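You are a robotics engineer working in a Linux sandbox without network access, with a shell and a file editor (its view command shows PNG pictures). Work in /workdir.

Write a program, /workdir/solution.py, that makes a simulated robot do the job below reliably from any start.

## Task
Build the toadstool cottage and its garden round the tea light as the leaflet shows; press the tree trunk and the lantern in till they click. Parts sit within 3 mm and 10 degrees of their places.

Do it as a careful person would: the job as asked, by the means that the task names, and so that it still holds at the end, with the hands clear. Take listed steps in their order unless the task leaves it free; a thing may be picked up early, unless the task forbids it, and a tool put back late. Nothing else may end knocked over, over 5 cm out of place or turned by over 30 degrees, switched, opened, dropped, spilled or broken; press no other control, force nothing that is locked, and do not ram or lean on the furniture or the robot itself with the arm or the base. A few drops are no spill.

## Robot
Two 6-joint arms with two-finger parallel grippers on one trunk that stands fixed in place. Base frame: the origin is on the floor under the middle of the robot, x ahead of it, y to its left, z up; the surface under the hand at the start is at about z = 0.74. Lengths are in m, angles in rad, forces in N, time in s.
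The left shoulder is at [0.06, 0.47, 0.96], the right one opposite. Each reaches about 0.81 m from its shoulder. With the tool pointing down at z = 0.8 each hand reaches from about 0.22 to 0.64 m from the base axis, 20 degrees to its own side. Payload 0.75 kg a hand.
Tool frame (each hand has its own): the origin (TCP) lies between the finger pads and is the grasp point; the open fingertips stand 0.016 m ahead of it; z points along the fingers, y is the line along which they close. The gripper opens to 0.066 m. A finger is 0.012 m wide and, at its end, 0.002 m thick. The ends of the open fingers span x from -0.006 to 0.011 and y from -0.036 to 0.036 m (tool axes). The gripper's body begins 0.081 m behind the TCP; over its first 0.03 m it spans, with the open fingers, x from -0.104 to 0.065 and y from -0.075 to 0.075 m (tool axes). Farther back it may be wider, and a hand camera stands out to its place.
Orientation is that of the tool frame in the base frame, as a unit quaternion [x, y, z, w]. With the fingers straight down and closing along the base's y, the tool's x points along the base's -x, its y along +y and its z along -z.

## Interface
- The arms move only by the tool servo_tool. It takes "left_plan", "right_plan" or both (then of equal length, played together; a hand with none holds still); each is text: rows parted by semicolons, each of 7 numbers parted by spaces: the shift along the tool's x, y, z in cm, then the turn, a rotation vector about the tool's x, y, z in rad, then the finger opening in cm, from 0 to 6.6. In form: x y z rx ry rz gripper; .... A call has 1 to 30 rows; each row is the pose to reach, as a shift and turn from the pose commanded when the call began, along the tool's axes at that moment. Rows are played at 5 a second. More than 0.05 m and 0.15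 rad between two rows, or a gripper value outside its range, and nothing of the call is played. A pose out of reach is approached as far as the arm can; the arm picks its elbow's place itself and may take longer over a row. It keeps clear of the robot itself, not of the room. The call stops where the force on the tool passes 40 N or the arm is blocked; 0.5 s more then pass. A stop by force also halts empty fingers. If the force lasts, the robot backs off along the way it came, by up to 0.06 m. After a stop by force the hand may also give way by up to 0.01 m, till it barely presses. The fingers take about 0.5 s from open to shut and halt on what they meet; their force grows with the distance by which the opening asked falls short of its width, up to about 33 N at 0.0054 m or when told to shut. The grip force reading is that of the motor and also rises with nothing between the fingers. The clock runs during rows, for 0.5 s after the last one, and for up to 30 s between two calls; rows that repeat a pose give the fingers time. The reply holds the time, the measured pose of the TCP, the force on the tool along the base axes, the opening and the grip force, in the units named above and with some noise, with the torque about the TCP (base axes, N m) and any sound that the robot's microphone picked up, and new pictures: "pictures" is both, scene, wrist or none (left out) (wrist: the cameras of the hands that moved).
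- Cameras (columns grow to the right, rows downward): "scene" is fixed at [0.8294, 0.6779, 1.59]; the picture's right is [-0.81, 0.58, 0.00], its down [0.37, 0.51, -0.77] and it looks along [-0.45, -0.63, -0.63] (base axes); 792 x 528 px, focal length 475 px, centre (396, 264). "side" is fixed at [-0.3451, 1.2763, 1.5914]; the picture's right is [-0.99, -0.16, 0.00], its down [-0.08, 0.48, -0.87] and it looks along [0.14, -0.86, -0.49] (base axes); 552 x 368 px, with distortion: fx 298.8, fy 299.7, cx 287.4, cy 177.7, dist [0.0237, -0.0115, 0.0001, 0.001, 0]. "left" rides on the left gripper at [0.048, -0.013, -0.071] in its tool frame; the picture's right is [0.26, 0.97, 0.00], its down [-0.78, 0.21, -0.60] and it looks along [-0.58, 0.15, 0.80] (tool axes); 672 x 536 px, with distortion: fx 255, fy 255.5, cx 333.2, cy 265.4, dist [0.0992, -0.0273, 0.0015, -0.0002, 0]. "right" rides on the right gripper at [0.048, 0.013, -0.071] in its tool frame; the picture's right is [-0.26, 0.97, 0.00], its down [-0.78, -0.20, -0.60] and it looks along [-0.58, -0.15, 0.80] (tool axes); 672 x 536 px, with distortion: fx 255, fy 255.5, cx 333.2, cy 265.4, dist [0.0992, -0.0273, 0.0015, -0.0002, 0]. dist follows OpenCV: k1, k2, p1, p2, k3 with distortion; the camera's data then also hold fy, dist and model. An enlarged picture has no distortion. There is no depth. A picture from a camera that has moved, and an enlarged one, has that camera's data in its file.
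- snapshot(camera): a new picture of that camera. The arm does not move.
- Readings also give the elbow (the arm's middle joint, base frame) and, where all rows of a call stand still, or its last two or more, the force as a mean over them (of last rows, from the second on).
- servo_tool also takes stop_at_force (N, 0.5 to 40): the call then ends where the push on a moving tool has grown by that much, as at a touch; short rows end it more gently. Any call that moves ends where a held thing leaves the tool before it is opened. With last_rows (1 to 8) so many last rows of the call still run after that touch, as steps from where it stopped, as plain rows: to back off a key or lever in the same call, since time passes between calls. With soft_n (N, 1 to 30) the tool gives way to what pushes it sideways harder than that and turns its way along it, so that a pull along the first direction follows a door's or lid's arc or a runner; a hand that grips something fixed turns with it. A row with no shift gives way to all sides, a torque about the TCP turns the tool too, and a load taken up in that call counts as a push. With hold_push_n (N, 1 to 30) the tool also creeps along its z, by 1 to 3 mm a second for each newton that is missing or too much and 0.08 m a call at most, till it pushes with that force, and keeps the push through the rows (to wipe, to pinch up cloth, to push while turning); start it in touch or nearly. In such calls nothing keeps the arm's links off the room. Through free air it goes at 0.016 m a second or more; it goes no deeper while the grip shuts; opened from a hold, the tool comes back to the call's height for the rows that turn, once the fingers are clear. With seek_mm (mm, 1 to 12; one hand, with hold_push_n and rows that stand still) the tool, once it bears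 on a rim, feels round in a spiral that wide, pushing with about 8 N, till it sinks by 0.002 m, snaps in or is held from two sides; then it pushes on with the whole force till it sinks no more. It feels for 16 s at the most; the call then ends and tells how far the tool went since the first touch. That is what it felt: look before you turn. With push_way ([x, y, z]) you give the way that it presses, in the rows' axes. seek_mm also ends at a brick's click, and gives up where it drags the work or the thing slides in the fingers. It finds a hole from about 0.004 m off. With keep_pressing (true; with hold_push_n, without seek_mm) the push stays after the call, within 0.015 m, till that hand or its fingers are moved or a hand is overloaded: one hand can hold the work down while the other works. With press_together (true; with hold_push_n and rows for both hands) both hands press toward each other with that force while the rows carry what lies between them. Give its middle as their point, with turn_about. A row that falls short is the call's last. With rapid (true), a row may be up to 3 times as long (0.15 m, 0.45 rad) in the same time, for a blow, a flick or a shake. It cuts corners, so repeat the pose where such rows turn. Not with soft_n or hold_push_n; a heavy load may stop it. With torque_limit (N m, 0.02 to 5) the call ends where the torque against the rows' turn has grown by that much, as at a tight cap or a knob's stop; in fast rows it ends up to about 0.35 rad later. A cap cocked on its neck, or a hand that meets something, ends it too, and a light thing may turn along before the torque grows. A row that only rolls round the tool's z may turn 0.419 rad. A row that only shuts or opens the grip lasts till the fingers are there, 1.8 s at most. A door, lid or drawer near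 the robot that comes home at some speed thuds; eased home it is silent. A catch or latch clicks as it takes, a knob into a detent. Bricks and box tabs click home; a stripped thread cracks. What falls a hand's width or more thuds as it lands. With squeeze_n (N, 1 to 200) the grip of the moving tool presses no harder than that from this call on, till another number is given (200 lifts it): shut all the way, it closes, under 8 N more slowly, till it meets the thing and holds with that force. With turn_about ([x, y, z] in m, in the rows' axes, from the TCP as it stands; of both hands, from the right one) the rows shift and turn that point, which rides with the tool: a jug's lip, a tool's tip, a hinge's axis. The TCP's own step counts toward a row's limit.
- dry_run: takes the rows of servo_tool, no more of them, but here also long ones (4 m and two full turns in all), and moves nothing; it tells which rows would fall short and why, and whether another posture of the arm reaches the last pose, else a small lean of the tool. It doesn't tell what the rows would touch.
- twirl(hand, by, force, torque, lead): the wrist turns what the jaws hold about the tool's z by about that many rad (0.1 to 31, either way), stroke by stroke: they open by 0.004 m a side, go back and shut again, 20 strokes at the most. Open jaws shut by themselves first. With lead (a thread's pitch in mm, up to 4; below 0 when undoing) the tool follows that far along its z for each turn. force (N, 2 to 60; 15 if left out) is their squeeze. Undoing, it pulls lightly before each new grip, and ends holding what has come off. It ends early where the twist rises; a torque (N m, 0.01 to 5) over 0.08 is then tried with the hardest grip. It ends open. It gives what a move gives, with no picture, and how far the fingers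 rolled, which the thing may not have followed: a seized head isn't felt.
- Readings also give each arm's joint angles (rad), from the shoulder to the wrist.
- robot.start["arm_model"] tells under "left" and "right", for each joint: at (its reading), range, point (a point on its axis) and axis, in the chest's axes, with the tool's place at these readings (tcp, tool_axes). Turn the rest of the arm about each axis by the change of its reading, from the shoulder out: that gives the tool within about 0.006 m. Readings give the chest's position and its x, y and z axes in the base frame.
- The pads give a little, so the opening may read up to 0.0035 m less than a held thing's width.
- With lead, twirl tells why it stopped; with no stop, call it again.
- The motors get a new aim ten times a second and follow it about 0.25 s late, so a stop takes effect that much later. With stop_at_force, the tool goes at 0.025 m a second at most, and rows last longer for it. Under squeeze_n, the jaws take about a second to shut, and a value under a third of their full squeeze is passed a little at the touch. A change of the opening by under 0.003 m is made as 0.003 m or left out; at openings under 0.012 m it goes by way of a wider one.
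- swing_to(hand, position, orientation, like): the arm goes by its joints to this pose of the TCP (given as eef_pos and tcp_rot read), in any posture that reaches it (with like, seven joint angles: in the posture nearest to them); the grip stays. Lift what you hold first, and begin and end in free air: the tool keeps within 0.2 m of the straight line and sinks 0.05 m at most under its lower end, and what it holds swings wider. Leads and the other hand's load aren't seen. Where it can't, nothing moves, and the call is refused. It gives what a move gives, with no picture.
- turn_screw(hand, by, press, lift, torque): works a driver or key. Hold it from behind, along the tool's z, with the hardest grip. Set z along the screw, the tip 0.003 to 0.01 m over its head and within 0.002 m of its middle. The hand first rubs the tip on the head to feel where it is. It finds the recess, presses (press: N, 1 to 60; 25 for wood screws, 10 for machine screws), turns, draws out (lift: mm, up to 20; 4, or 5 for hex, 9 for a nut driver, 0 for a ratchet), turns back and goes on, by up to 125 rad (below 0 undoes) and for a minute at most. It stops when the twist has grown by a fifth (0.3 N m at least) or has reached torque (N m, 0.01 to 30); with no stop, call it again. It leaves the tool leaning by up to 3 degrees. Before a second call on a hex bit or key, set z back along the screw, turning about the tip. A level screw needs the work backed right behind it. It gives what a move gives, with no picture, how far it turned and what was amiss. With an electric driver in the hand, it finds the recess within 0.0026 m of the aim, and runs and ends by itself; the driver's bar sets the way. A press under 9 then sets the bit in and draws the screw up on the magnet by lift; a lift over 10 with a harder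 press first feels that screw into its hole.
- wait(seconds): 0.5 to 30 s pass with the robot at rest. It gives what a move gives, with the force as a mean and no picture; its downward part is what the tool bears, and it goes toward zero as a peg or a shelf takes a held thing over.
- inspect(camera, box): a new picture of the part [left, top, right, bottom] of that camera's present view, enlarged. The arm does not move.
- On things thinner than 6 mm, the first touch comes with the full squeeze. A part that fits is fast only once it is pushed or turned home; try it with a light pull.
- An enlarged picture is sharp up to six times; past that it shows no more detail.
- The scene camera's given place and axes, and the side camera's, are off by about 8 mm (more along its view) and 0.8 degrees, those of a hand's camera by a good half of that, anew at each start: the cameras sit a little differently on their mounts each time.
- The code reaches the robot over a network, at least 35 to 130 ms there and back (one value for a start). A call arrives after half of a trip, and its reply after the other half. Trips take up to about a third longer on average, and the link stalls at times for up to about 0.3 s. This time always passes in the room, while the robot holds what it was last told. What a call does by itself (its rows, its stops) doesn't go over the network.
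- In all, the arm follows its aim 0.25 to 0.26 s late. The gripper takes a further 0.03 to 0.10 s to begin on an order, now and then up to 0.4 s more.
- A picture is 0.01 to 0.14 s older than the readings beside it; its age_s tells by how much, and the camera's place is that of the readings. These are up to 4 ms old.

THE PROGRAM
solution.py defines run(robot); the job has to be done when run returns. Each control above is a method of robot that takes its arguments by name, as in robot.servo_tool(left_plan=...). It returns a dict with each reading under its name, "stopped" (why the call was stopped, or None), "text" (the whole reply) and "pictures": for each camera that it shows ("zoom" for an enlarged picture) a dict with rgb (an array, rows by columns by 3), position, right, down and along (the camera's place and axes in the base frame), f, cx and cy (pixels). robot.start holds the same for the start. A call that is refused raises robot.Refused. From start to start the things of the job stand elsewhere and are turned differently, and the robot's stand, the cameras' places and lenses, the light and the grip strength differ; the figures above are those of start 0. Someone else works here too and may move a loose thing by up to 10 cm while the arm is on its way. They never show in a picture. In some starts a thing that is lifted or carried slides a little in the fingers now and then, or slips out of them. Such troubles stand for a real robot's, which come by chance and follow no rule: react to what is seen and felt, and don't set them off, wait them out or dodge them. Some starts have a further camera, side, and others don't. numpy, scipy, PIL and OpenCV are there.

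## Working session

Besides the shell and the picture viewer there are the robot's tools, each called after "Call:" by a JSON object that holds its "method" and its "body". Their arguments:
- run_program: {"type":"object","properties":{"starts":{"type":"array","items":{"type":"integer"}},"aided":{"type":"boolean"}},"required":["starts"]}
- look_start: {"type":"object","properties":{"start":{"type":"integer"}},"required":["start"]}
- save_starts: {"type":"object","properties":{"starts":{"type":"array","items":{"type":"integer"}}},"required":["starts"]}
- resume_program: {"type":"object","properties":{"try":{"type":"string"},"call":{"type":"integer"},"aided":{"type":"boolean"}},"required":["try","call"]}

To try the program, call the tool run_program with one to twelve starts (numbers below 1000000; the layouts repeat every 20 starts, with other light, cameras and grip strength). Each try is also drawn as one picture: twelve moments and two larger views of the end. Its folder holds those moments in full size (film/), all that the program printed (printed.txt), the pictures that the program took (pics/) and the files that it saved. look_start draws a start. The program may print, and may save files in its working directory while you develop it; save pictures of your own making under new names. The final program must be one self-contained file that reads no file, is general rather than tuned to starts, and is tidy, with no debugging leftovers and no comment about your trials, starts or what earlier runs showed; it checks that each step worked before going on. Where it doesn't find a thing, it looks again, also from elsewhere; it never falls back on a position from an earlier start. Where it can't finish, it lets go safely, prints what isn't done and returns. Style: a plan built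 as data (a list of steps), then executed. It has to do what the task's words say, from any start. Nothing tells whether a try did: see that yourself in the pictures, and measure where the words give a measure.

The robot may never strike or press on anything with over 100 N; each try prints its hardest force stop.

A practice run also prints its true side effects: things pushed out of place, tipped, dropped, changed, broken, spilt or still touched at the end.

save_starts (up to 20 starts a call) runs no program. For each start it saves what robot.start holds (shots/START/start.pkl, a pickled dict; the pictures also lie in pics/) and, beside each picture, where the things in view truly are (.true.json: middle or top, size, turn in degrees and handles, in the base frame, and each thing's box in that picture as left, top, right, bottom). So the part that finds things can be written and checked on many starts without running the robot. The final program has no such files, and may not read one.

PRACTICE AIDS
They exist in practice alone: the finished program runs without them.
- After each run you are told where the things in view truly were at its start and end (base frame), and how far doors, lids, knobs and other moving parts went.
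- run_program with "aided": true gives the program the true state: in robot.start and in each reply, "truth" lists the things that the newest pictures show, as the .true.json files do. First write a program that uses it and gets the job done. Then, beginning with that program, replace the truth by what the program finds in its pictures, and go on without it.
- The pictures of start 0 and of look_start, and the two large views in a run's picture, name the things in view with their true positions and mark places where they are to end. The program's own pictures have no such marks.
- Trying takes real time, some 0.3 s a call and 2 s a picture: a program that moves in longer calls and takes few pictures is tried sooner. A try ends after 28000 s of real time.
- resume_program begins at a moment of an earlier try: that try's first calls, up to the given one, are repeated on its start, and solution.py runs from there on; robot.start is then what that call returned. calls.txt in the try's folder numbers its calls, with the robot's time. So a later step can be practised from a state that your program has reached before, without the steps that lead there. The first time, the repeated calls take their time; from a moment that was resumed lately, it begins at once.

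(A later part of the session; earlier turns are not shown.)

View /tmp/a.png

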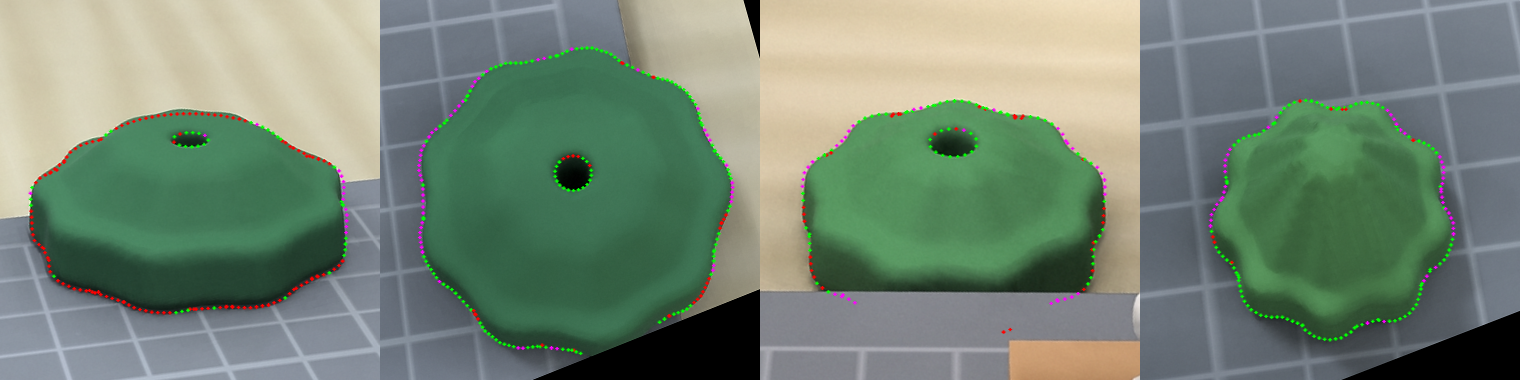

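```bash
cd /workdir && ls && ls src dev runs && cat src/a_geom.py src/b_shape.py
```

```text
dev
pics
runs
shots
solution.py
src
start0
dev:
V.pkl
ba.pkl
dims.py
logs.py
mk.py
mont.py
showv.py
tile.py
x_common.py
x_grid.py

runs:
002_start1
003_start0
004_start0
005_start0
005_start1
005_start2
006_start0
007_start0

src:
a_geom.py
b_shape.py
import copy
from dataclasses import dataclass

import cv2
import numpy as np
from scipy.spatial import ConvexHull
from scipy.spatial.transform import Rotation

MM = 0.001
DEG = np.pi / 180
UP = np.array([0.0, 0.0, 1.0])


# ---------------------------------------------------------------- rigid motions

def norm(v):
    return np.linalg.norm(v, axis=-1)


def unit(v):
    v = np.asarray(v, float)
    return v / np.maximum(norm(v), 1e-12)[..., None]


def turn(vector):
    return cv2.Rodrigues(np.asarray(vector, float))[0]


def turn_vector(R):
    return Rotation.from_matrix(R).as_rotvec()


def angle_between(a, b):
    return np.arccos(np.clip(np.sum(unit(a) * unit(b), axis=-1), -1, 1))


def rot_x(a):
    return turn([a, 0, 0])


def rot_y(a):
    return turn([0, a, 0])


def rot_z(a):
    return turn([0, 0, a])


def shortest_turn(a, b):
    """The least rotation that takes direction a to direction b."""
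    axis = np.cross(a, b)
    if norm(axis) < 1e-9:
        axis = np.cross(a, [0.6, 0.48, 0.64])
    return turn(unit(axis) * angle_between(a, b))


def pose(R=None, p=(0, 0, 0)):
    T = np.eye(4)
    if R is not None:
        T[:3, :3] = R
    T[:3, 3] = p
    return T


def inverse(T):
    return pose(T[:3, :3].T, -T[:3, :3].T @ T[:3, 3])


def apply(T, points):
    return np.asarray(points) @ T[:3, :3].T + T[:3, 3]


def shifted(T, shift):
    return pose(T[:3, :3], T[:3, 3] + shift)


def nudged(T, step):
    """T turned about its own origin by step[:3] and shifted by step[3:], both in world axes."""
    return pose(turn(step[:3]) @ T[:3, :3], T[:3, 3] + step[3:])


def difference(T, T0):
    """The step that nudges T0 to T."""
    return np.r_[turn_vector(T[:3, :3] @ T0[:3, :3].T), T[:3, 3] - T0[:3, 3]]


def certainty(turn_sigma, shift_sigma):
    """Information matrix of a pose that is known to these standard deviations."""
    return np.diag(np.r_[np.ones(3) / np.square(turn_sigma), np.ones(3) / np.square(shift_sigma)])


# ---------------------------------------------------------------- shapes: unions of convex pieces

@dataclass
class Piece:
    colour: str
    points: np.ndarray
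    normals: np.ndarray = None      # of the planes that bound it; a flat mark has none
    facing: np.ndarray = None       # a flat mark shows only to this side

    def moved(self, R=None, p=(0, 0, 0)):
        R = np.eye(3) if R is None else R
        return Piece(self.colour, self.points @ R.T + p,
                     *(None if v is None else v @ R.T for v in (self.normals, self.facing)))


def circle(count):
    a = np.arange(count) * 2 * np.pi / count
    return np.c_[np.cos(a), np.sin(a)]


def hull_normals(points):
    normals = ConvexHull(points).equations[:, :3]
    return normals[np.unique(np.round(normals, 2) + 0.0, axis=0, return_index=True)[1]]


def rounded(corners, steps=3):
    """A profile from corners (radius, height, fillet), each fillet replaced by a curve."""
    c = np.array(corners, float)
    around = np.vstack([[0, c[0, 1]], c[:, :2], [0, c[-1, 1]]])
    out = []
    for before, corner, after, fillet in zip(around, around[1:], around[2:], c[:, 2]):
        a, b = corner + unit(before - corner) * fillet, corner + unit(after - corner) * fillet
        for t in np.linspace(0, 1, steps + 1) if fillet else [0]:
            weights = np.array([(1 - t) ** 2, 1.414 * t * (1 - t), t * t])
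            out.append(weights @ [a, corner, b] / weights.sum())
    return np.array(out)


def lathe(colour, corners, stretch=0, count=40):
    """A convex body of revolution about z; stretch draws its two halves apart along y."""
    def spin(profile, n):
        ring = circle(n)
        points = np.vstack([np.c_[ring * r, np.full(n, z)] for r, z in profile])
        return np.vstack([points + [0, stretch, 0], points - [0, stretch, 0]]) if stretch else points
    profile = rounded(corners)
    return Piece(colour, spin(profile, count), hull_normals(spin(rounded(corners, 1), 12 + 8 * (profile[:, 0].max() > 20))))


def block(colour, low, high, fillet=0.0):
    """A box with rounded edges."""
    signs = np.array([[x, y, z] for x in (-1, 1) for y in (-1, 1) for z in (-1, 1)])
    ball = unit([[x, y, z] for x in (0, 0.5, 1) for y in (0, 0.5, 1) for z in (0, 0.5, 1) if max(x, y, z) == 1])
    middle, half = (np.add(low, high)) / 2, np.abs(np.subtract(high, low)) / 2
    corner = half - fillet + (ball * fillet if fillet else np.zeros((1, 3)))
    sides = [v for v in np.ndindex(3, 3, 3) if 0 < np.abs(np.subtract(v, 1)).sum() <= (2 if fillet else 1)]
    return Piece(colour, middle + (signs[:, None] * corner).reshape(-1, 3), unit(np.subtract(sides, 1)))


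def solid(colour, points):
    points = np.array(points, float)
    return Piece(colour, points, hull_normals(points))


def mark(colour, outline):
    """A flat convex mark in the plane z = 0 that faces up."""
    return Piece(colour, np.c_[outline, np.zeros(len(outline))], facing=UP)


def disc(colour, radius):
    return mark(colour, circle(24) * radius)


class Shape:
    """A rigid thing, given by pieces in millimetres and kept in metres."""

    def __init__(self, pieces):
        self.pieces = pieces
        self.colours = np.array([p.colour for p in pieces])
        self.points = np.vstack([p.points for p in pieces]) * MM
        self.bounds = np.cumsum([0] + [len(p.points) for p in pieces])
        self.solids = np.array([i for i, p in enumerate(pieces) if p.normals is not None])
        bodies = [pieces[i] for i in self.solids]
        self.normals = np.vstack([p.normals for p in bodies])
        self.offsets = np.concatenate([(p.points @ p.normals.T).max(0) for p in bodies]) * MM
        self.first_plane = np.cumsum([0] + [len(p.normals) for p in bodies])[:-1]
        self.low, self.high = self.points.min(0), self.points.max(0)
        self.centre = (self.low + self.high) / 2
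        self.radius = norm(self.points - self.centre).max()

    def distance(self, points):
        """A lower bound of each point's distance from the shape, negative inside."""
        return np.maximum.reduceat(points @ self.normals.T - self.offsets, self.first_plane, axis=1).min(1)

    def entries(self, eye, points):
        """For each ray from the eye through a point and each solid piece: where it enters (1 at the point), or inf."""
        slope = ((points - eye) @ self.normals.T).astype(np.float32)
        slope[slope == 0] = 1e-12
        t = (self.offsets - self.normals @ eye).astype(np.float32) / slope
        enter = np.maximum.reduceat(np.where(slope < 0, t, 0), self.first_plane, axis=1)
        leave = np.minimum.reduceat(np.where(slope > 0, t, np.inf), self.first_plane, axis=1)
        return np.where(enter < leave, enter, np.inf)

    def outline(self, T, spacing):
        """Points on the visible outlines of the pieces; T is the shape's pose in the camera's frame.

        Gives the points, the outward normals of their planes of sight (both in the shape's frame), each
        point's piece, and the piece that shows beside it (-1 for the background).
        """
        seen = apply(T, self.points)
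        flat = (seen[:, :2] / np.maximum(seen[:, 2:], 1e-3)).astype(np.float32)
        eye = inverse(T)[:3, 3]
        first, second, share, owner = [], [], [], []
        for i, piece in enumerate(self.pieces):
            lo, hi = self.bounds[i:i + 2]
            if piece.facing is not None and piece.facing @ unit(eye - self.points[lo]) < 0.25:
                continue
            a = lo + cv2.convexHull(flat[lo:hi] * 1000, returnPoints=False)[:, 0]
            b = np.roll(a, -1)
            ends = np.cumsum(norm(flat[b] - flat[a]))
            count = int(np.clip(ends[-1] / spacing, 8, 160))
            along = (np.arange(count) + 0.5) / count * ends[-1]
            k = np.minimum(np.searchsorted(ends, along), len(a) - 1)
            first.append(a[k])
            second.append(b[k])
            share.append(1 - (ends[k] - along) / np.maximum(norm(flat[b[k]] - flat[a[k]]), 1e-9))
            owner.append(np.full(count, i))
        first, second, share, owner = map(np.concatenate, (first, second, share, owner))
        edge = self.points[second] - self.points[first]
        points = self.points[first] + edge * share[:, None]
        outward = unit(np.cross(edge, points - eye))
        entry = self.entries(eye, points + outward * 0.4 * MM)
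        entry[owner[:, None] == self.solids] = np.inf
        nearest = entry.min(1)
        beside = np.where(np.isfinite(nearest), self.solids[entry.argmin(1)], -1)
        is_mark = ~np.isin(owner, self.solids)
        hidden = (nearest - 1) * norm(points - eye) < np.where(is_mark, -4 * MM, -0.5 * MM)
        keep = ~hidden & ((beside < 0) | (self.colours[beside] != self.colours[owner]))
        return points[keep], outward[keep], owner[keep], beside[keep], (first[keep], second[keep], share[keep])


class Body:
    """A shape at a pose in the world."""

    def __init__(self, shape, T):
        self.shape, self.T = shape, T

    @property
    def centre(self):
        return apply(self.T, self.shape.centre)

    def hides(self, eye, points):
        rays = points - eye
        t = np.clip(np.sum((self.centre - eye) * rays, 1) / np.sum(rays * rays, 1), 0, 1)
        near = norm(eye + rays * t[:, None] - self.centre) < self.shape.radius
        if near.any():
            back = inverse(self.T)
            entry = self.shape.entries(apply(back, eye), apply(back, points[near])).min(1)
            near[near] = (entry - 1) * norm(rays[near]) < -1.0 * MM
        return near
```

```bash
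cd /workdir && cat dev/x_common.py dev/x_grid.py dev/mk.py dev/logs.py dev/tile.py
```

```text
import numpy as np, pickle, time, json
from scipy.spatial.transform import Rotation as Rot
def rotv(v): return Rot.from_rotvec(v).as_matrix()
def logr(R): return Rot.from_matrix(R).as_rotvec()
def pose(R,p):
    T=np.eye(4); T[:3,:3]=R; T[:3,3]=p; return T
def inv(T): return pose(T[:3,:3].T,-T[:3,:3].T@T[:3,3])
DOWN=np.diag([-1.,1,-1])
def tool_R(az,tilt,roll=0):
    return rotv([0,0,az])@rotv([0,-tilt,0])@DOWN@rotv([0,0,roll])
class Logged:
    def __init__(s,robot):
        s.robot=robot; s.start=robot.start; s.Refused=robot.Refused; s.f=open('log.pkl','wb'); s.n=0; s.put('start',{},robot.start,0)
    def put(s,name,kw,r,dt):
        d={k:v for k,v in r.items() if k!='pictures'}
        d['pictures']={c:{a:b for a,b in p.items() if a!='rgb'} for c,p in (r.get('pictures') or {}).items()}
        pickle.dump((s.n,name,kw,d,dt),s.f); s.f.flush(); s.n+=1
    def __getattr__(s,name):
        def call(**kw):
            t=time.time(); r=getattr(s.robot,name)(**kw); s.put(name,kw,r,time.time()-t); return r
        return call
class H:
    def __init__(s,robot,side):
        s.r=robot; s.side=side; s.take(robot.start); s.cmd=s.T.copy(); s.open=0.066
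    def take(s,r):
        s.T=pose(Rot.from_quat(r[s.side+'_tcp_rot']).as_matrix(),r[s.side+'_eef_pos']); s.q=np.array(r[s.side+'_joint angles']); s.last=r
    def rows(s,Ts,opens=None,**kw):
        txt=[]
        for i,T in enumerate(Ts):
            D=inv(s.cmd)@T
            txt.append(' '.join(f'{v:.4f}' for v in [*(D[:3,3]*100),*logr(D[:3,:3]),100*(s.open if opens is None else opens[i])]))
        r=s.r.servo_tool(**{s.side+'_plan':'; '.join(txt)},**kw); s.cmd=Ts[-1].copy(); s.take(r)
        if opens is not None: s.open=opens[-1]
        return r
    def line(s,T,step=0.03,astep=0.12,hold=0,**kw):
        D=inv(s.cmd)@T; w=logr(D[:3,:3])
        n=int(max(1,np.ceil(np.linalg.norm(D[:3,3])/step),np.ceil(np.linalg.norm(w)/astep)))
        Ts=[s.cmd@pose(rotv(w*k/n),D[:3,3]*k/n) for k in range(1,n+1)]+[T]*hold
        while len(Ts)>30:
            s.rows(Ts[:30]); Ts=Ts[30:]
        return s.rows(Ts,**kw)
    def err(s):
        return np.round((s.T[:3,3]-s.cmd[:3,3])*1000,1), np.round(np.degrees(logr(s.T[:3,:3]@s.cmd[:3,:3].T)),2)
def Ry(a): c,s=np.cos(a),np.sin(a); return np.array([[c,0,s],[0,1,0],[-s,0,c]])
def Rz(a): c,s=np.cos(a),np.sin(a); return np.array([[c,-s,0],[s,c,0],[0,0,1]])
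SH={'left':np.array([0.06,0.47,0.96]),'right':np.array([0.06,-0.47,0.96])}
def canon(side,q):
    s=-1 if side=='left' else 1
    return np.array([s*q[0],q[1],q[3],s*q[4],q[5],s*q[6]])
LO=np.array([-3.054,-1.815,0.035,-3.054,-1.833,-3.054]); HI=np.array([3.054,1.222,3.107,3.054,2.199,3.054])
def fk(side,a):
    R=Rz(a[0])@Ry(a[1]); p=SH[side]+R@[0.0595,0,0.3]; R=R@Ry(a[2]); p=p+R@[0,0,0.3]
    R=R@Rz(a[3])@Ry(a[4])@Rz(a[5]); return pose(R,p+R[:,2]*0.1998)
def ik(side,T,near=None):
    w=T[:3,3]-0.1998*T[:3,2]-SH[side]; a0=np.arctan2(w[1],w[0]); r=np.hypot(w[0],w[1]); d=np.linalg.norm(w)
    L1=np.hypot(0.0595,0.3); b=np.arctan2(0.0595,0.3); c=(d*d-L1*L1-0.09)/(2*L1*0.3)
    if abs(c)>1: return None
    e=np.arccos(c); a2=e+b; a1=np.arctan2(r,w[2])-np.arctan2(0.3*np.sin(e),L1+0.3*np.cos(e))-b
    M=(Rz(a0)@Ry(a1+a2)).T@T[:3,:3]
    a4=np.arccos(np.clip(M[2,2],-1,1)); a3=np.arctan2(M[1,2],M[0,2]); a5=np.arctan2(M[2,1],-M[2,0])
    return np.array([a0,a1,a2,a3,a4,a5])
def jmove(h,a,step=0.1,hold=0,**kw):
    a0=ik(h.side,h.cmd); n=1
    while True:
        Ts=[fk(h.side,a0+(a-a0)*k/n) for k in range(n+1)]
        if max(np.linalg.norm(A[:3,3]-B[:3,3]) for A,B in zip(Ts,Ts[1:]))<0.04 and max(np.linalg.norm(logr(A[:3,:3].T@B[:3,:3])) for A,B in zip(Ts,Ts[1:]))<0.13: break
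        n+=1
    Ts=Ts[1:]+[Ts[-1]]*hold
    while len(Ts)>30: h.rows(Ts[:30]); Ts=Ts[30:]
    return h.rows(Ts,**kw)
import numpy as np, cv2
from x_common import *
MAT_Z=0.749
class View:
    def __init__(s,pic,half=0.5):
        s.rgb=pic['rgb']; s.f=pic['f']; s.fy=pic.get('fy',pic['f']); s.cx=pic['cx']-half; s.cy=pic['cy']-half
        s.dist=np.array(pic['dist']) if pic.get('dist') is not None else None
        U,_,Vt=np.linalg.svd(np.array([pic['right'],pic['down'],pic['along']]).T)
        s.T=pose(U@Vt,pic['position']); s.T0=s.T.copy(); s.h,s.w=s.rgb.shape[:2]
    def pix(s,Pc):
        z=np.maximum(Pc[...,2],1e-4); x=Pc[...,0]/z; y=Pc[...,1]/z
        if s.dist is not None:
            k1,k2,p1,p2,k3=s.dist; r2=x*x+y*y; far=r2>3.2; r2=np.minimum(r2,3.2); k=1+r2*(k1+r2*(k2+r2*k3))
            x,y=x*k+2*p1*x*y+p2*(r2+2*x*x), y*k+p1*(r2+2*y*y)+2*p2*x*y
            x=np.where(far,1e3,x)
        return np.stack([s.f*x+s.cx,s.fy*y+s.cy],-1)
    def project(s,P): return s.pix((P-s.T[:3,3])@s.T[:3,:3])
    def rays(s,uv):
        uv=np.asarray(uv,float).reshape(-1,2)
        if s.dist is not None:
            xy=cv2.undistortPointsIter(uv[:,None],np.array([[s.f,0,s.cx],[0,s.fy,s.cy],[0,0,1]]),s.dist,None,None,(3,30,1e-6))[:,0]
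        else: xy=(uv-[s.cx,s.cy])/[s.f,s.fy]
        return np.c_[xy,np.ones(len(xy))]@s.T[:3,:3].T
    def on_plane(s,uv,z):
        d=s.rays(uv); return s.T[:3,3]+d*((z-s.T[2,3])/d[:,2])[:,None]
def rectify(v,x0,x1,y0,y1,res,z=MAT_Z,img=None):
    nx,ny=int((x1-x0)/res),int((y1-y0)/res)
    X,Y=np.meshgrid(x0+res*np.arange(nx,dtype='f4'),y0+res*np.arange(ny,dtype='f4'),indexing='ij')
    R=v.T[:3,:3].astype('f4'); o=((np.array([0,0,z])-v.T[:3,3])@v.T[:3,:3]).astype('f4')
    uv=v.pix(X[...,None]*R[0]+Y[...,None]*R[1]+o).astype('f4')
    return cv2.remap(v.rgb if img is None else img,uv,None,cv2.INTER_CUBIC),uv
def grid_points(v,box):
    X,Y=np.meshgrid(np.arange(box[0],box[1],0.01),np.arange(box[2],box[3],0.01),indexing='ij')
    P=np.stack([X,Y,np.full_like(X,MAT_Z)],-1).reshape(-1,3); uv=v.project(P)
    sc=np.maximum(np.linalg.norm(v.project(P+[1e-3,0,0])-uv,axis=1),np.linalg.norm(v.project(P+[0,1e-3,0])-uv,axis=1))
    ok=(uv>=0).all(1)&(uv[:,0]<v.w)&(uv[:,1]<v.h)&(sc>0.6)
    if ok.sum()<4: return None
    lo,hi=P[ok].min(0)-0.01,P[ok].max(0)+0.01; res=0.0004
    g=v.rgb.astype('f4'); s=np.median(sc[ok])*0.4
    if s>1.5: g=cv2.GaussianBlur(g,(0,0),0.35*s)
    im,uv=rectify(v,lo[0],hi[0],lo[1],hi[1],res,img=g)
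    inside=(uv[...,0]>2)&(uv[...,0]<v.w-3)&(uv[...,1]>2)&(uv[...,1]<v.h-3)
    inside=cv2.erode(inside.astype('u1'),np.ones((9,9)))>0
    out=[]
    for ax in (0,1):
        a=im if ax==0 else im.transpose(1,0,2); ins=inside if ax==0 else inside.T; U=uv if ax==0 else uv.transpose(1,0,2)
        a=cv2.GaussianBlur(np.ascontiguousarray(a),(0,0),sigmaX=2.2,sigmaY=1.0)[:,::5]; ins=ins[:,::5]; U=U[:,::5]
        l=np.log(a.sum(2).clip(30)); k=6
        c,p,n=l[k:-k],l[:-2*k],l[2*k:]
        d2=2*c-l[k-2:-k-2]-l[k+2:-k+2]
        ht=c-np.maximum(p,n); side=a[:-2*k]+a[2*k:]
        ok=(ht>0.025)&(abs(p-n)<ht*0.8)&ins[k:-k]&(side[...,2]>side[...,0]*0.97)&(side[...,2]>side[...,1]*0.95)&(side[...,2]<side[...,0]*1.6)&(side.sum(2)>300)
        ok[1:-1]&=(d2[1:-1]>d2[:-2])&(d2[1:-1]>=d2[2:]); ok[0]=ok[-1]=False
        i,j=np.nonzero(ok); m,q,r=d2[i-1,j],d2[i,j],d2[i+1,j]
        sub=0.5*(m-r)/(m-2*q+r-1e-9)
        A=lo[ax]+res*(i+k+sub); B=lo[1-ax]+res*5*j
        t=U[i+k,np.minimum(j+1,U.shape[1]-1)]-U[i+k,np.maximum(j-1,0)]; e=U[i+k+1,j]-U[i+k,j]
        pxmm=abs(t[:,0]*e[:,1]-t[:,1]*e[:,0])/(np.linalg.norm(t,axis=1)+1e-9)/0.4
        o=np.c_[A,B] if ax==0 else np.c_[B,A]
        out.append(np.c_[o,np.full(len(A),ax),pxmm,ht[i,j]][pxmm>0.55])
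    return np.vstack(out)
def grid_fit(v,box,sig_rot=0.06,sig_pos=0.01):
    G=grid_points(v,box)
    if G is None or len(G)<60: return None
    if len(G)>5000: G=G[np.random.default_rng(0).choice(len(G),5000,replace=False)]
    D=np.c_[G[:,:2],np.full(len(G),MAT_Z)]-v.T[:3,3]; ax=G[:,2].astype(int); n=np.arange(len(G))
    sig=np.hypot(0.00006,0.0002/G[:,3])
    cell=np.floor(G[:,:2]/0.03).astype(int); keys,inv_=np.unique(cell,axis=0,return_inverse=True); inv_=inv_.ravel()
    ph=np.exp(2j*np.pi*G[n,ax]/0.01); S=np.zeros((len(keys),2),complex); np.add.at(S,(inv_,ax),ph*np.minimum(G[:,3],1.5))
    best=None
    for seed in np.argsort(-abs(S).min(1))[:4]:
        R=np.eye(3); c=v.T[:3,3].copy(); c[:2]-=np.angle(S[seed])/(2*np.pi)*0.01; c0=c.copy()
        use=inv_==seed; W=np.diag([1/sig_rot**2]*3+[1/0.02**2]*2+[1/sig_pos**2])
        for it in range(14):
            d=D@R.T; t=(MAT_Z-c[2])/d[:,2]; Q=d*t[:,None]; x=c[ax]+Q[n,ax]
            r=x-np.round(x/0.01)*0.01
            g=np.zeros((len(G),3)); g[n,ax]=1; g[:,2]=-d[n,ax]/d[:,2]
            J=np.c_[np.cross(Q,g),g]
            spread=max(0.0012*0.55**it,0) if it<4 else 0
            if it: 
                pv=np.einsum('ij,jk,ik->i',J,C,J); use=pv<0.0006**2
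            else: pv=0
            s2=sig**2+spread**2+4*pv
            w=use/sig**2/(1+r*r/(4*s2))**2
            Hs=J.T@(J*w[:,None])*0.2; C=np.linalg.inv(Hs+W)
            dx=-C@(0.2*J.T@(w*r)+W@np.r_[logr(R),c-c0]); R=rotv(dx[:3])@R; c=c+dx[3:]
            if it>4 and abs(dx[3:]).max()<3e-6: break
        inl=abs(r)<2.5*sig+1e-4; score=min(inl[ax==0].sum(),inl[ax==1].sum())+0.2*inl.sum()
        if best is None or score>best[0]: best=(score,R,c,Hs,inl.mean(),np.sqrt(np.mean(r[inl]**2)),x,inl)
        if inl.mean()>0.7: break
    score,R,c,Hs,frac,rms,x,inl=best
    sh=np.round((v.T[:2,3]-c[:2])/0.01); c[:2]+=sh*0.01
    line=np.round(x/0.01+sh[ax]).astype(int)
    major=np.array([[np.mean((G[:,4]/np.median(G[:,4]))[inl&(ax==a)&(line%5==k)]) if (inl&(ax==a)&(line%5==k)).sum()>3 else np.nan for k in range(5)] for a in (0,1)])
    return dict(T=pose(R@v.T[:3,:3],c),H=Hs,frac=frac,rms=rms,n=int(inl.sum()),major=major)
import re
src=open('dev/x_common.py').read()+re.sub(r'from x_common import \*\n','',open('dev/x_grid.py').read())
open('solution.py','w').write(src+open('/tmp/exp.py').read())
import pickle, glob, cv2, numpy as np, os
def load(run):
    """list of (n,name,kw,reply) with picture paths attached"""
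    out=[]; f=open(f'/workdir/runs/{run}/log.pkl','rb')
    try:
        while 1: out.append(pickle.load(f))
    except EOFError: pass
    files=sorted(glob.glob(f'/workdir/runs/{run}/pics/*.png'))
    groups={}
    for p in files:
        b=os.path.basename(p)[:-4].split('_'); groups.setdefault(int(b[0]),{})[b[1]]=p
    gs=[groups[k] for k in sorted(groups)]; i=0
    for rec in out:
        d=rec[3]
        if d['pictures']:
            while set(gs[i])!=set(d['pictures']): i+=1
            for c in d['pictures']: d['pictures'][c]['path']=gs[i][c]
            i+=1
    return out
def rgb(p):
    p['rgb']=cv2.imread(p['path'])[:,:,::-1].copy(); return p
import sys,cv2,numpy as np
def tile(ims,cols,w=None,out='/tmp/a.png'):
    ims=[cv2.imread(i) if isinstance(i,str) else i for i in ims]
    if w: ims=[cv2.resize(i,(w,int(i.shape[0]*w/i.shape[1])),interpolation=cv2.INTER_AREA if i.shape[1]>w else cv2.INTER_CUBIC) for i in ims]
    H=max(i.shape[0] for i in ims); W=max(i.shape[1] for i in ims)
    rows=(len(ims)+cols-1)//cols
    o=np.zeros((H*rows,W*cols,3),'u1')
    for k,i in enumerate(ims): o[k//cols*H:k//cols*H+i.shape[0],k%cols*W:k%cols*W+i.shape[1]]=i
    cv2.imwrite(out,o)
if __name__=='__main__':
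    tile(sys.argv[3:],int(sys.argv[1]),int(sys.argv[2]) or None)
```

```bash
cd /workdir && cat dev/dims.py dev/showv.py; ls shots/0 shots/0/pics; cat shots/0/pics/*scene.true.json | head -c 3000
```

```text
"""measure the parts: joint fit of dimensions and pose on multi-view close-ups"""
import sys,pickle; sys.path.insert(0,'/workdir/dev')
exec(open('/workdir/src/a_geom.py').read()+open('/workdir/src/b_shape.py').read())
import showv
from tile import tile
np.set_printoptions(precision=2,suppress=True,linewidth=200)
def measure(v,X,Nw,reach):
    u=v.project(X); e=v.project(X+Nw*1e-3)-u; sc=norm(e); 
    tan=np.cross(Nw,unit(X-v.T[:3,3])); t=unit(v.project(X+tan*1e-3)-u); n=np.c_[t[:,1],-t[:,0]]; n*=np.sign((n*e).sum(1))[:,None]; sc=(n*e).sum(1)
    step=max(reach*np.median(sc)/14,0.5); s=np.arange(-20,21)*step
    img=cv2.GaussianBlur(v.rgb.astype('f4'),(0,0),max(0.8,step*0.5)); prof=0
    for k in (-2,0,2):
        m=(u[:,None]+n[:,None]*s[None,:,None]+t[:,None]*k).astype('f4'); prof=prof+cv2.remap(img,m,None,cv2.INTER_LINEAR,borderMode=cv2.BORDER_REPLICATE)/3
    g=prof[:,2:]-prof[:,:-2]; g=g-0.6*g.mean(2,keepdims=True); mag=norm(g)*np.exp(-0.5*(s[1:-1]/step/12)**2)
    k=mag[:,1:-1].argmax(1)+1; i=np.arange(len(k)); g=norm(g); a,b,c=g[i,k-1],g[i,k],g[i,k+1]
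    off=(s[1:-1][k]+step*np.clip(0.5*(a-c)/np.minimum(a-2*b+c,-1e-6),-1,1))
    ok=(u>8).all(1)&(u[:,0]<v.w-8)&(u[:,1]<v.h-8)&(b>2.0)
    return off/sc*1e-3,ok,u,n,sc
def fitdims(make,theta,groups,fixed=(),reach=(4,2.5,1.5,1,0.7,0.5,0.5,0.5),upright=True,prior=1.0,flat=True,show=True,size=0.06,skip=()):
    """groups: list of (views, T)"""
    names=list(theta); th=np.array([theta[n] for n in names],float); th0=th.copy(); Ts=[T.copy() for _,T in groups]
    free=[i for i,n in enumerate(names) if n not in fixed]; nv=sum(len(g[0]) for g in groups); dv=np.zeros((nv,3))
    mk=lambda th:Shape(make(**dict(zip(names,th))))
    for it,rc in enumerate(reach):
        S=mk(th); dS=[(np.vstack([p.points for p in make(**dict(zip(names,th+0.01*np.eye(len(th))[i])))])*MM-S.points)/0.01 for i in free]
        n=len(free)+6*len(groups)+3*nv; Hs=np.zeros((n,n)); b=np.zeros(n); stats=[]; ims=[]; iv=0
        for gi,(views,_) in enumerate(groups):
          T=Ts[gi]
          for v in views:
            Tv=shifted(T,dv[iv])
            P,N,own,bes,(f,s,sh)=S.outline(inverse(v.T)@Tv,6/v.f); X=apply(Tv,P); Nw=N@T[:3,:3].T
            r,ok,u,n2,sc=measure(v,X,Nw,rc); ok&=~np.isin(S.colours[own],skip)
            J=np.zeros((len(r),n))
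            for k,d in enumerate(dS): J[:,k]=((d[f]*(1-sh)[:,None]+d[s]*sh[:,None])*N).sum(1)
            o=len(free)+6*gi; J[:,o:o+3]=np.cross(X-Tv[:3,3],Nw); J[:,o+3:o+6]=Nw; o=len(free)+6*len(groups)+3*iv; J[:,o:o+3]=Nw; iv+=1
            w=ok/(1+(r/(rc*0.3e-3))**2)**2/(0.3e-3)**2
            Hs+=J.T@(J*w[:,None]); b+=J.T@(w*r); stats.append(r[ok])
            if it==len(reach)-1 and show:
                w_=showv.upright(v,apply(Tv,S.centre),size,px=380); im=w_.rgb[:,:,::-1].copy()
                for p,rr in zip(w_.project(X[ok]),r[ok]): cv2.circle(im,tuple(np.int32(p*8)),9,(0,255,0) if abs(rr)<0.12e-3 else (0,0,255) if rr>0 else (255,0,255),-1,cv2.LINE_AA,3)
                ims.append(im)
        pw=1/prior**2 if it>1 else 1e4
        Hs[range(len(free)),range(len(free))]+=pw; b[:len(free)]+=pw*(th0-th)[free]*(it>1)
        for gi in range(len(groups)):
            o=len(free)+6*gi; d=np.array([1e10*upright+10,1e10*upright+10,10,1e3,1e3,1e13*flat+1e3]); Hs[o:o+6,o:o+6]+=np.diag(d)
        o=len(free)+6*len(groups); Hs[o:,o:]+=np.eye(3*nv)/(0.1e-3)**2; b[o:]-=dv.ravel()/(0.1e-3)**2
        dx=np.linalg.solve(Hs,b); th[free]+=dx[:len(free)]; dv+=dx[o:].reshape(-1,3)
        for gi in range(len(groups)): Ts[gi]=nudged(Ts[gi],dx[len(free)+6*gi:][:6])
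    r=np.concatenate(stats)
    print('dims',{n:round(float(t),2) for n,t in zip(names,th)},'mad %.3f'%(1.48e3*np.median(abs(r))),'view shifts %.2f'%(abs(dv).max()*1e3))
    for T in Ts: print('   pose',T[:3,3]*1e3,np.degrees(turn_vector(T[:3,:3])))
    return ims
def P(x,y,z,yaw=0): return pose(rot_z(yaw*DEG),[x,y,z])
def VS(*ii): return [showv.view(i) for i in ii]
def survey_views(P,maxd=0.3,cam='zoom',margin=60):
    R,I,tab=pickle.load(open('/workdir/dev/ba.pkl','rb')); out=[]
    for r in R[0]:
        v=r['v']; v.T[:2,3]-=[0.005,0.01]
        if r['cam']!=cam: continue
        uv=v.project(np.array(P))
        if (uv>margin).all() and uv[0]<v.w-margin and uv[1]<v.h-margin and norm(v.T[:3,3]-P)<maxd:
            v.rgb=cv2.imread(r['p']['path'])[:,:,::-1].copy(); out.append(v)
    return out
import sys; sys.path.insert(0,'dev')
from logs import *
from x_grid import *
from tile import tile
V=pickle.load(open('dev/V.pkl','rb'))
def view(i):
    name,side,p,T=V[i]; v=View(rgb(dict(p)),0.4); v.cy+=0.4; v.T=T.copy(); return v
def upright(v,P,size,px=400):
    """same eye, looking straight at P with z up"""
    P=np.array(P,float); z=P-v.T[:3,3]; d=np.linalg.norm(z); z/=d; x=np.cross(z,[0,0,1.]) if abs(z[2])<0.97 else np.cross(np.cross(z,[0,-1.,0]),z); x/=np.linalg.norm(x); y=np.cross(z,x)
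    w=View(dict(rgb=np.zeros((px,px,3),'u1'),f=px*d/size,cx=px/2,cy=px/2,right=x,down=y,along=z,position=v.T[:3,3]))
    uv=np.stack(np.meshgrid(np.arange(px),np.arange(px)),-1).reshape(-1,2)
    m=v.project(w.T[:3,3]+w.rays(uv)).reshape(px,px,2).astype('f4'); w.rgb=cv2.remap(v.rgb,m,None,cv2.INTER_CUBIC); return w
TG={'base':([0.51,0.02,0.77],0.07),'light':([0.431,0.011,0.764],0.05),'wall':([0.322,0.289,0.774],0.1),'door':([0.347,0.223,0.767],0.055),'winleft':([0.615,0.068,0.759],0.04),'spot':([0.422,0.208,0.759],0.032),'large':([0.419,0.327,0.757],0.055),'small':([0.5,0.255,0.761],0.04),'roof':([0.463,-0.211,0.774],0.11),'med':([0.654,-0.129,0.748],0.045),'fence':([0.595,-0.165,0.774],0.055),'trunk':([0.595,-0.3,0.793],0.085),'lantern':([0.32,-0.19,0.752],0.08),'winright':([0.557,-0.28,0.759],0.04),'holes':([0.47,-0.04,0.77],0.09)}
def key(i): return V[i][0]+(V[i][1] if V[i][0]=='win' else '')
if __name__=='__main__':
    ims=[]
    for i in range(len(V)):
        if key(i) in sys.argv[1:]:
            im=upright(view(i),*TG[key(i)],px=380).rgb[:,:,::-1].copy(); cv2.putText(im,str(i),(5,20),0,0.6,(0,0,255),2); ims.append(im)
    tile(ims,4)
shots/0:
pics
start.pkl

shots/0/pics:
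000_left.json
000_left.png
000_left.true.json
000_right.json
000_right.png
000_right.true.json
000_scene.json
000_scene.png
000_scene.true.json
000_side.json
000_side.png
000_side.true.json
{"time_s": 0.0, "things": [{"name": "electric tea light", "centre": [0.431, 0.011, 0.764], "size": [0.03, 0.03, 0.031], "yaw": -13.0, "tilt": 0, "foot_top_z": [0.749, 0.78], "box": [359, 324, 372, 338]}, {"name": "cottage wall", "centre": [0.322, 0.289, 0.774], "size": [0.056, 0.056, 0.05], "yaw": 92.0, "tilt": 0, "foot_top_z": [0.749, 0.799], "box": [463, 361, 504, 406]}, {"name": "brown door panel", "centre": [0.347, 0.223, 0.767], "size": [0.028, 0.014, 0.036], "yaw": 145.0, "tilt": 0, "foot_top_z": [0.749, 0.784], "box": [445, 363, 460, 378]}, {"name": "blue window panel", "centre": [0.615, 0.068, 0.759], "size": [0.026, 0.014, 0.02], "yaw": 107.0, "tilt": 0, "foot_top_z": [0.749, 0.769], "box": [300, 377, 314, 392]}, {"name": "blue window panel", "centre": [0.557, -0.28, 0.759], "size": [0.026, 0.014, 0.02], "yaw": -125.0, "tilt": 0, "foot_top_z": [0.749, 0.769], "box": [260, 278, 269, 290]}, {"name": "red toadstool roof", "centre": [0.463, -0.211, 0.774], "size": [0.092, 0.092, 0.05], "yaw": -133.0, "tilt": 0, "foot_top_z": [0.749, 0.799], "box": [292, 271, 327, 300]}, {"name": "white roof spot", "centre": [0.558, 0.359, 0.75], "size": [0.017, 0.017, 0.02], "yaw": 164.0, "tilt": 0, "foot_top_z": [0.74, 0.76], "box": [408, 475, 418, 485]}, {"name": "white roof spot", "centre": [0.422, 0.208, 0.759], "size": [0.017, 0.017, 0.02], "yaw": -104.0, "tilt": 0, "foot_top_z": [0.749, 0.769], "box": [417, 379, 425, 388]}, {"name": "white roof spot", "centre": [0.44, -0.054, 0.759], "size": [0.017, 0.017, 0.02], "yaw": 47.0, "tilt": 0, "foot_top_z": [0.749, 0.769], "box": [345, 311, 352, 319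]}, {"name": "white roof spot", "centre": [0.507, 0.152, 0.759], "size": [0.017, 0.017, 0.02], "yaw": 63.0, "tilt": 0, "foot_top_z": [0.749, 0.769], "box": [368, 381, 376, 390]}, {"name": "large tree tier", "centre": [0.419, 0.327, 0.757], "size": [0.046, 0.046, 0.016], "yaw": -116.0, "tilt": 0, "foot_top_z": [0.749, 0.765], "box": [447, 416, 471, 438]}, {"name": "medium tree tier", "centre": [0.654, -0.129, 0.748], "size": [0.036, 0.036, 0.015], "yaw": 79.0, "tilt": 0, "foot_top_z": [0.74, 0.755], "box": [246, 333, 262, 347]}, {"name": "small tree tier", "centre": [0.5, 0.255, 0.761], "size": [0.026, 0.026, 0.025], "yaw": -90.0, "tilt": 0, "foot_top_z": [0.749, 0.774], "box": [398, 415, 411, 428]}, {"name": "white fence", "centre": [0.595, -0.165, 0.771], "size": [0.04, 0.007, 0.036], "yaw": -90.0, "tilt": 0, "foot_top_z": [0.753, 0.789], "box": [264, 303, 273, 319]}, {"name": "white fence", "centre": [0.595, -0.24, 0.771], "size": [0.04, 0.007, 0.036], "yaw": -90.0, "tilt": 0, "foot_top_z": [0.753, 0.789], "box": [251, 286, 261, 302]}, {"name": "tree trunk", "centre": [0.595, -0.3, 0.788], "size": [0.015, 0.015, 0.073], "yaw": -90.0, "tilt": 0, "foot_top_z": [0.752, 0.825], "box": [242, 266, 250, 287]}]}
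```

View /workdir/start0/pics/000_scene.png

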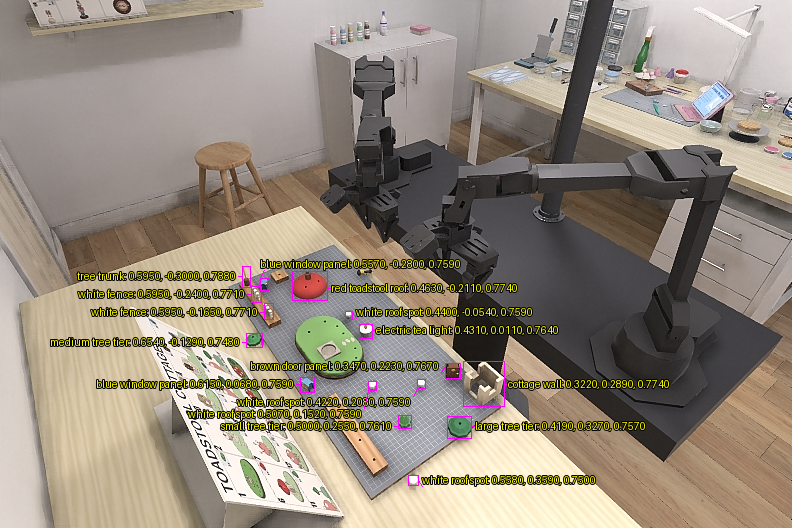

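```bash
cd /workdir && ls runs/004_start0/pics | head -50; ls runs/007_start0/pics | wc -l; python dev/tile.py 2 0 start0/pics/000_left.png start0/pics/000_right.png
```

```text
000_left.json
000_left.png
000_right.json
000_right.png
000_scene.json
000_scene.png
000_side.json
000_side.png
003_left.json
003_left.png
003_scene.json
003_scene.png
061_zoom.json
061_zoom.png
062_left.json
062_left.png
063_zoom.json
063_zoom.png
064_left.json
064_left.png
065_zoom.json
065_zoom.png
066_left.json
066_left.png
068_zoom.json
068_zoom.png
069_left.json
069_left.png
070_zoom.json
070_zoom.png
071_zoom.json
071_zoom.png
268
```

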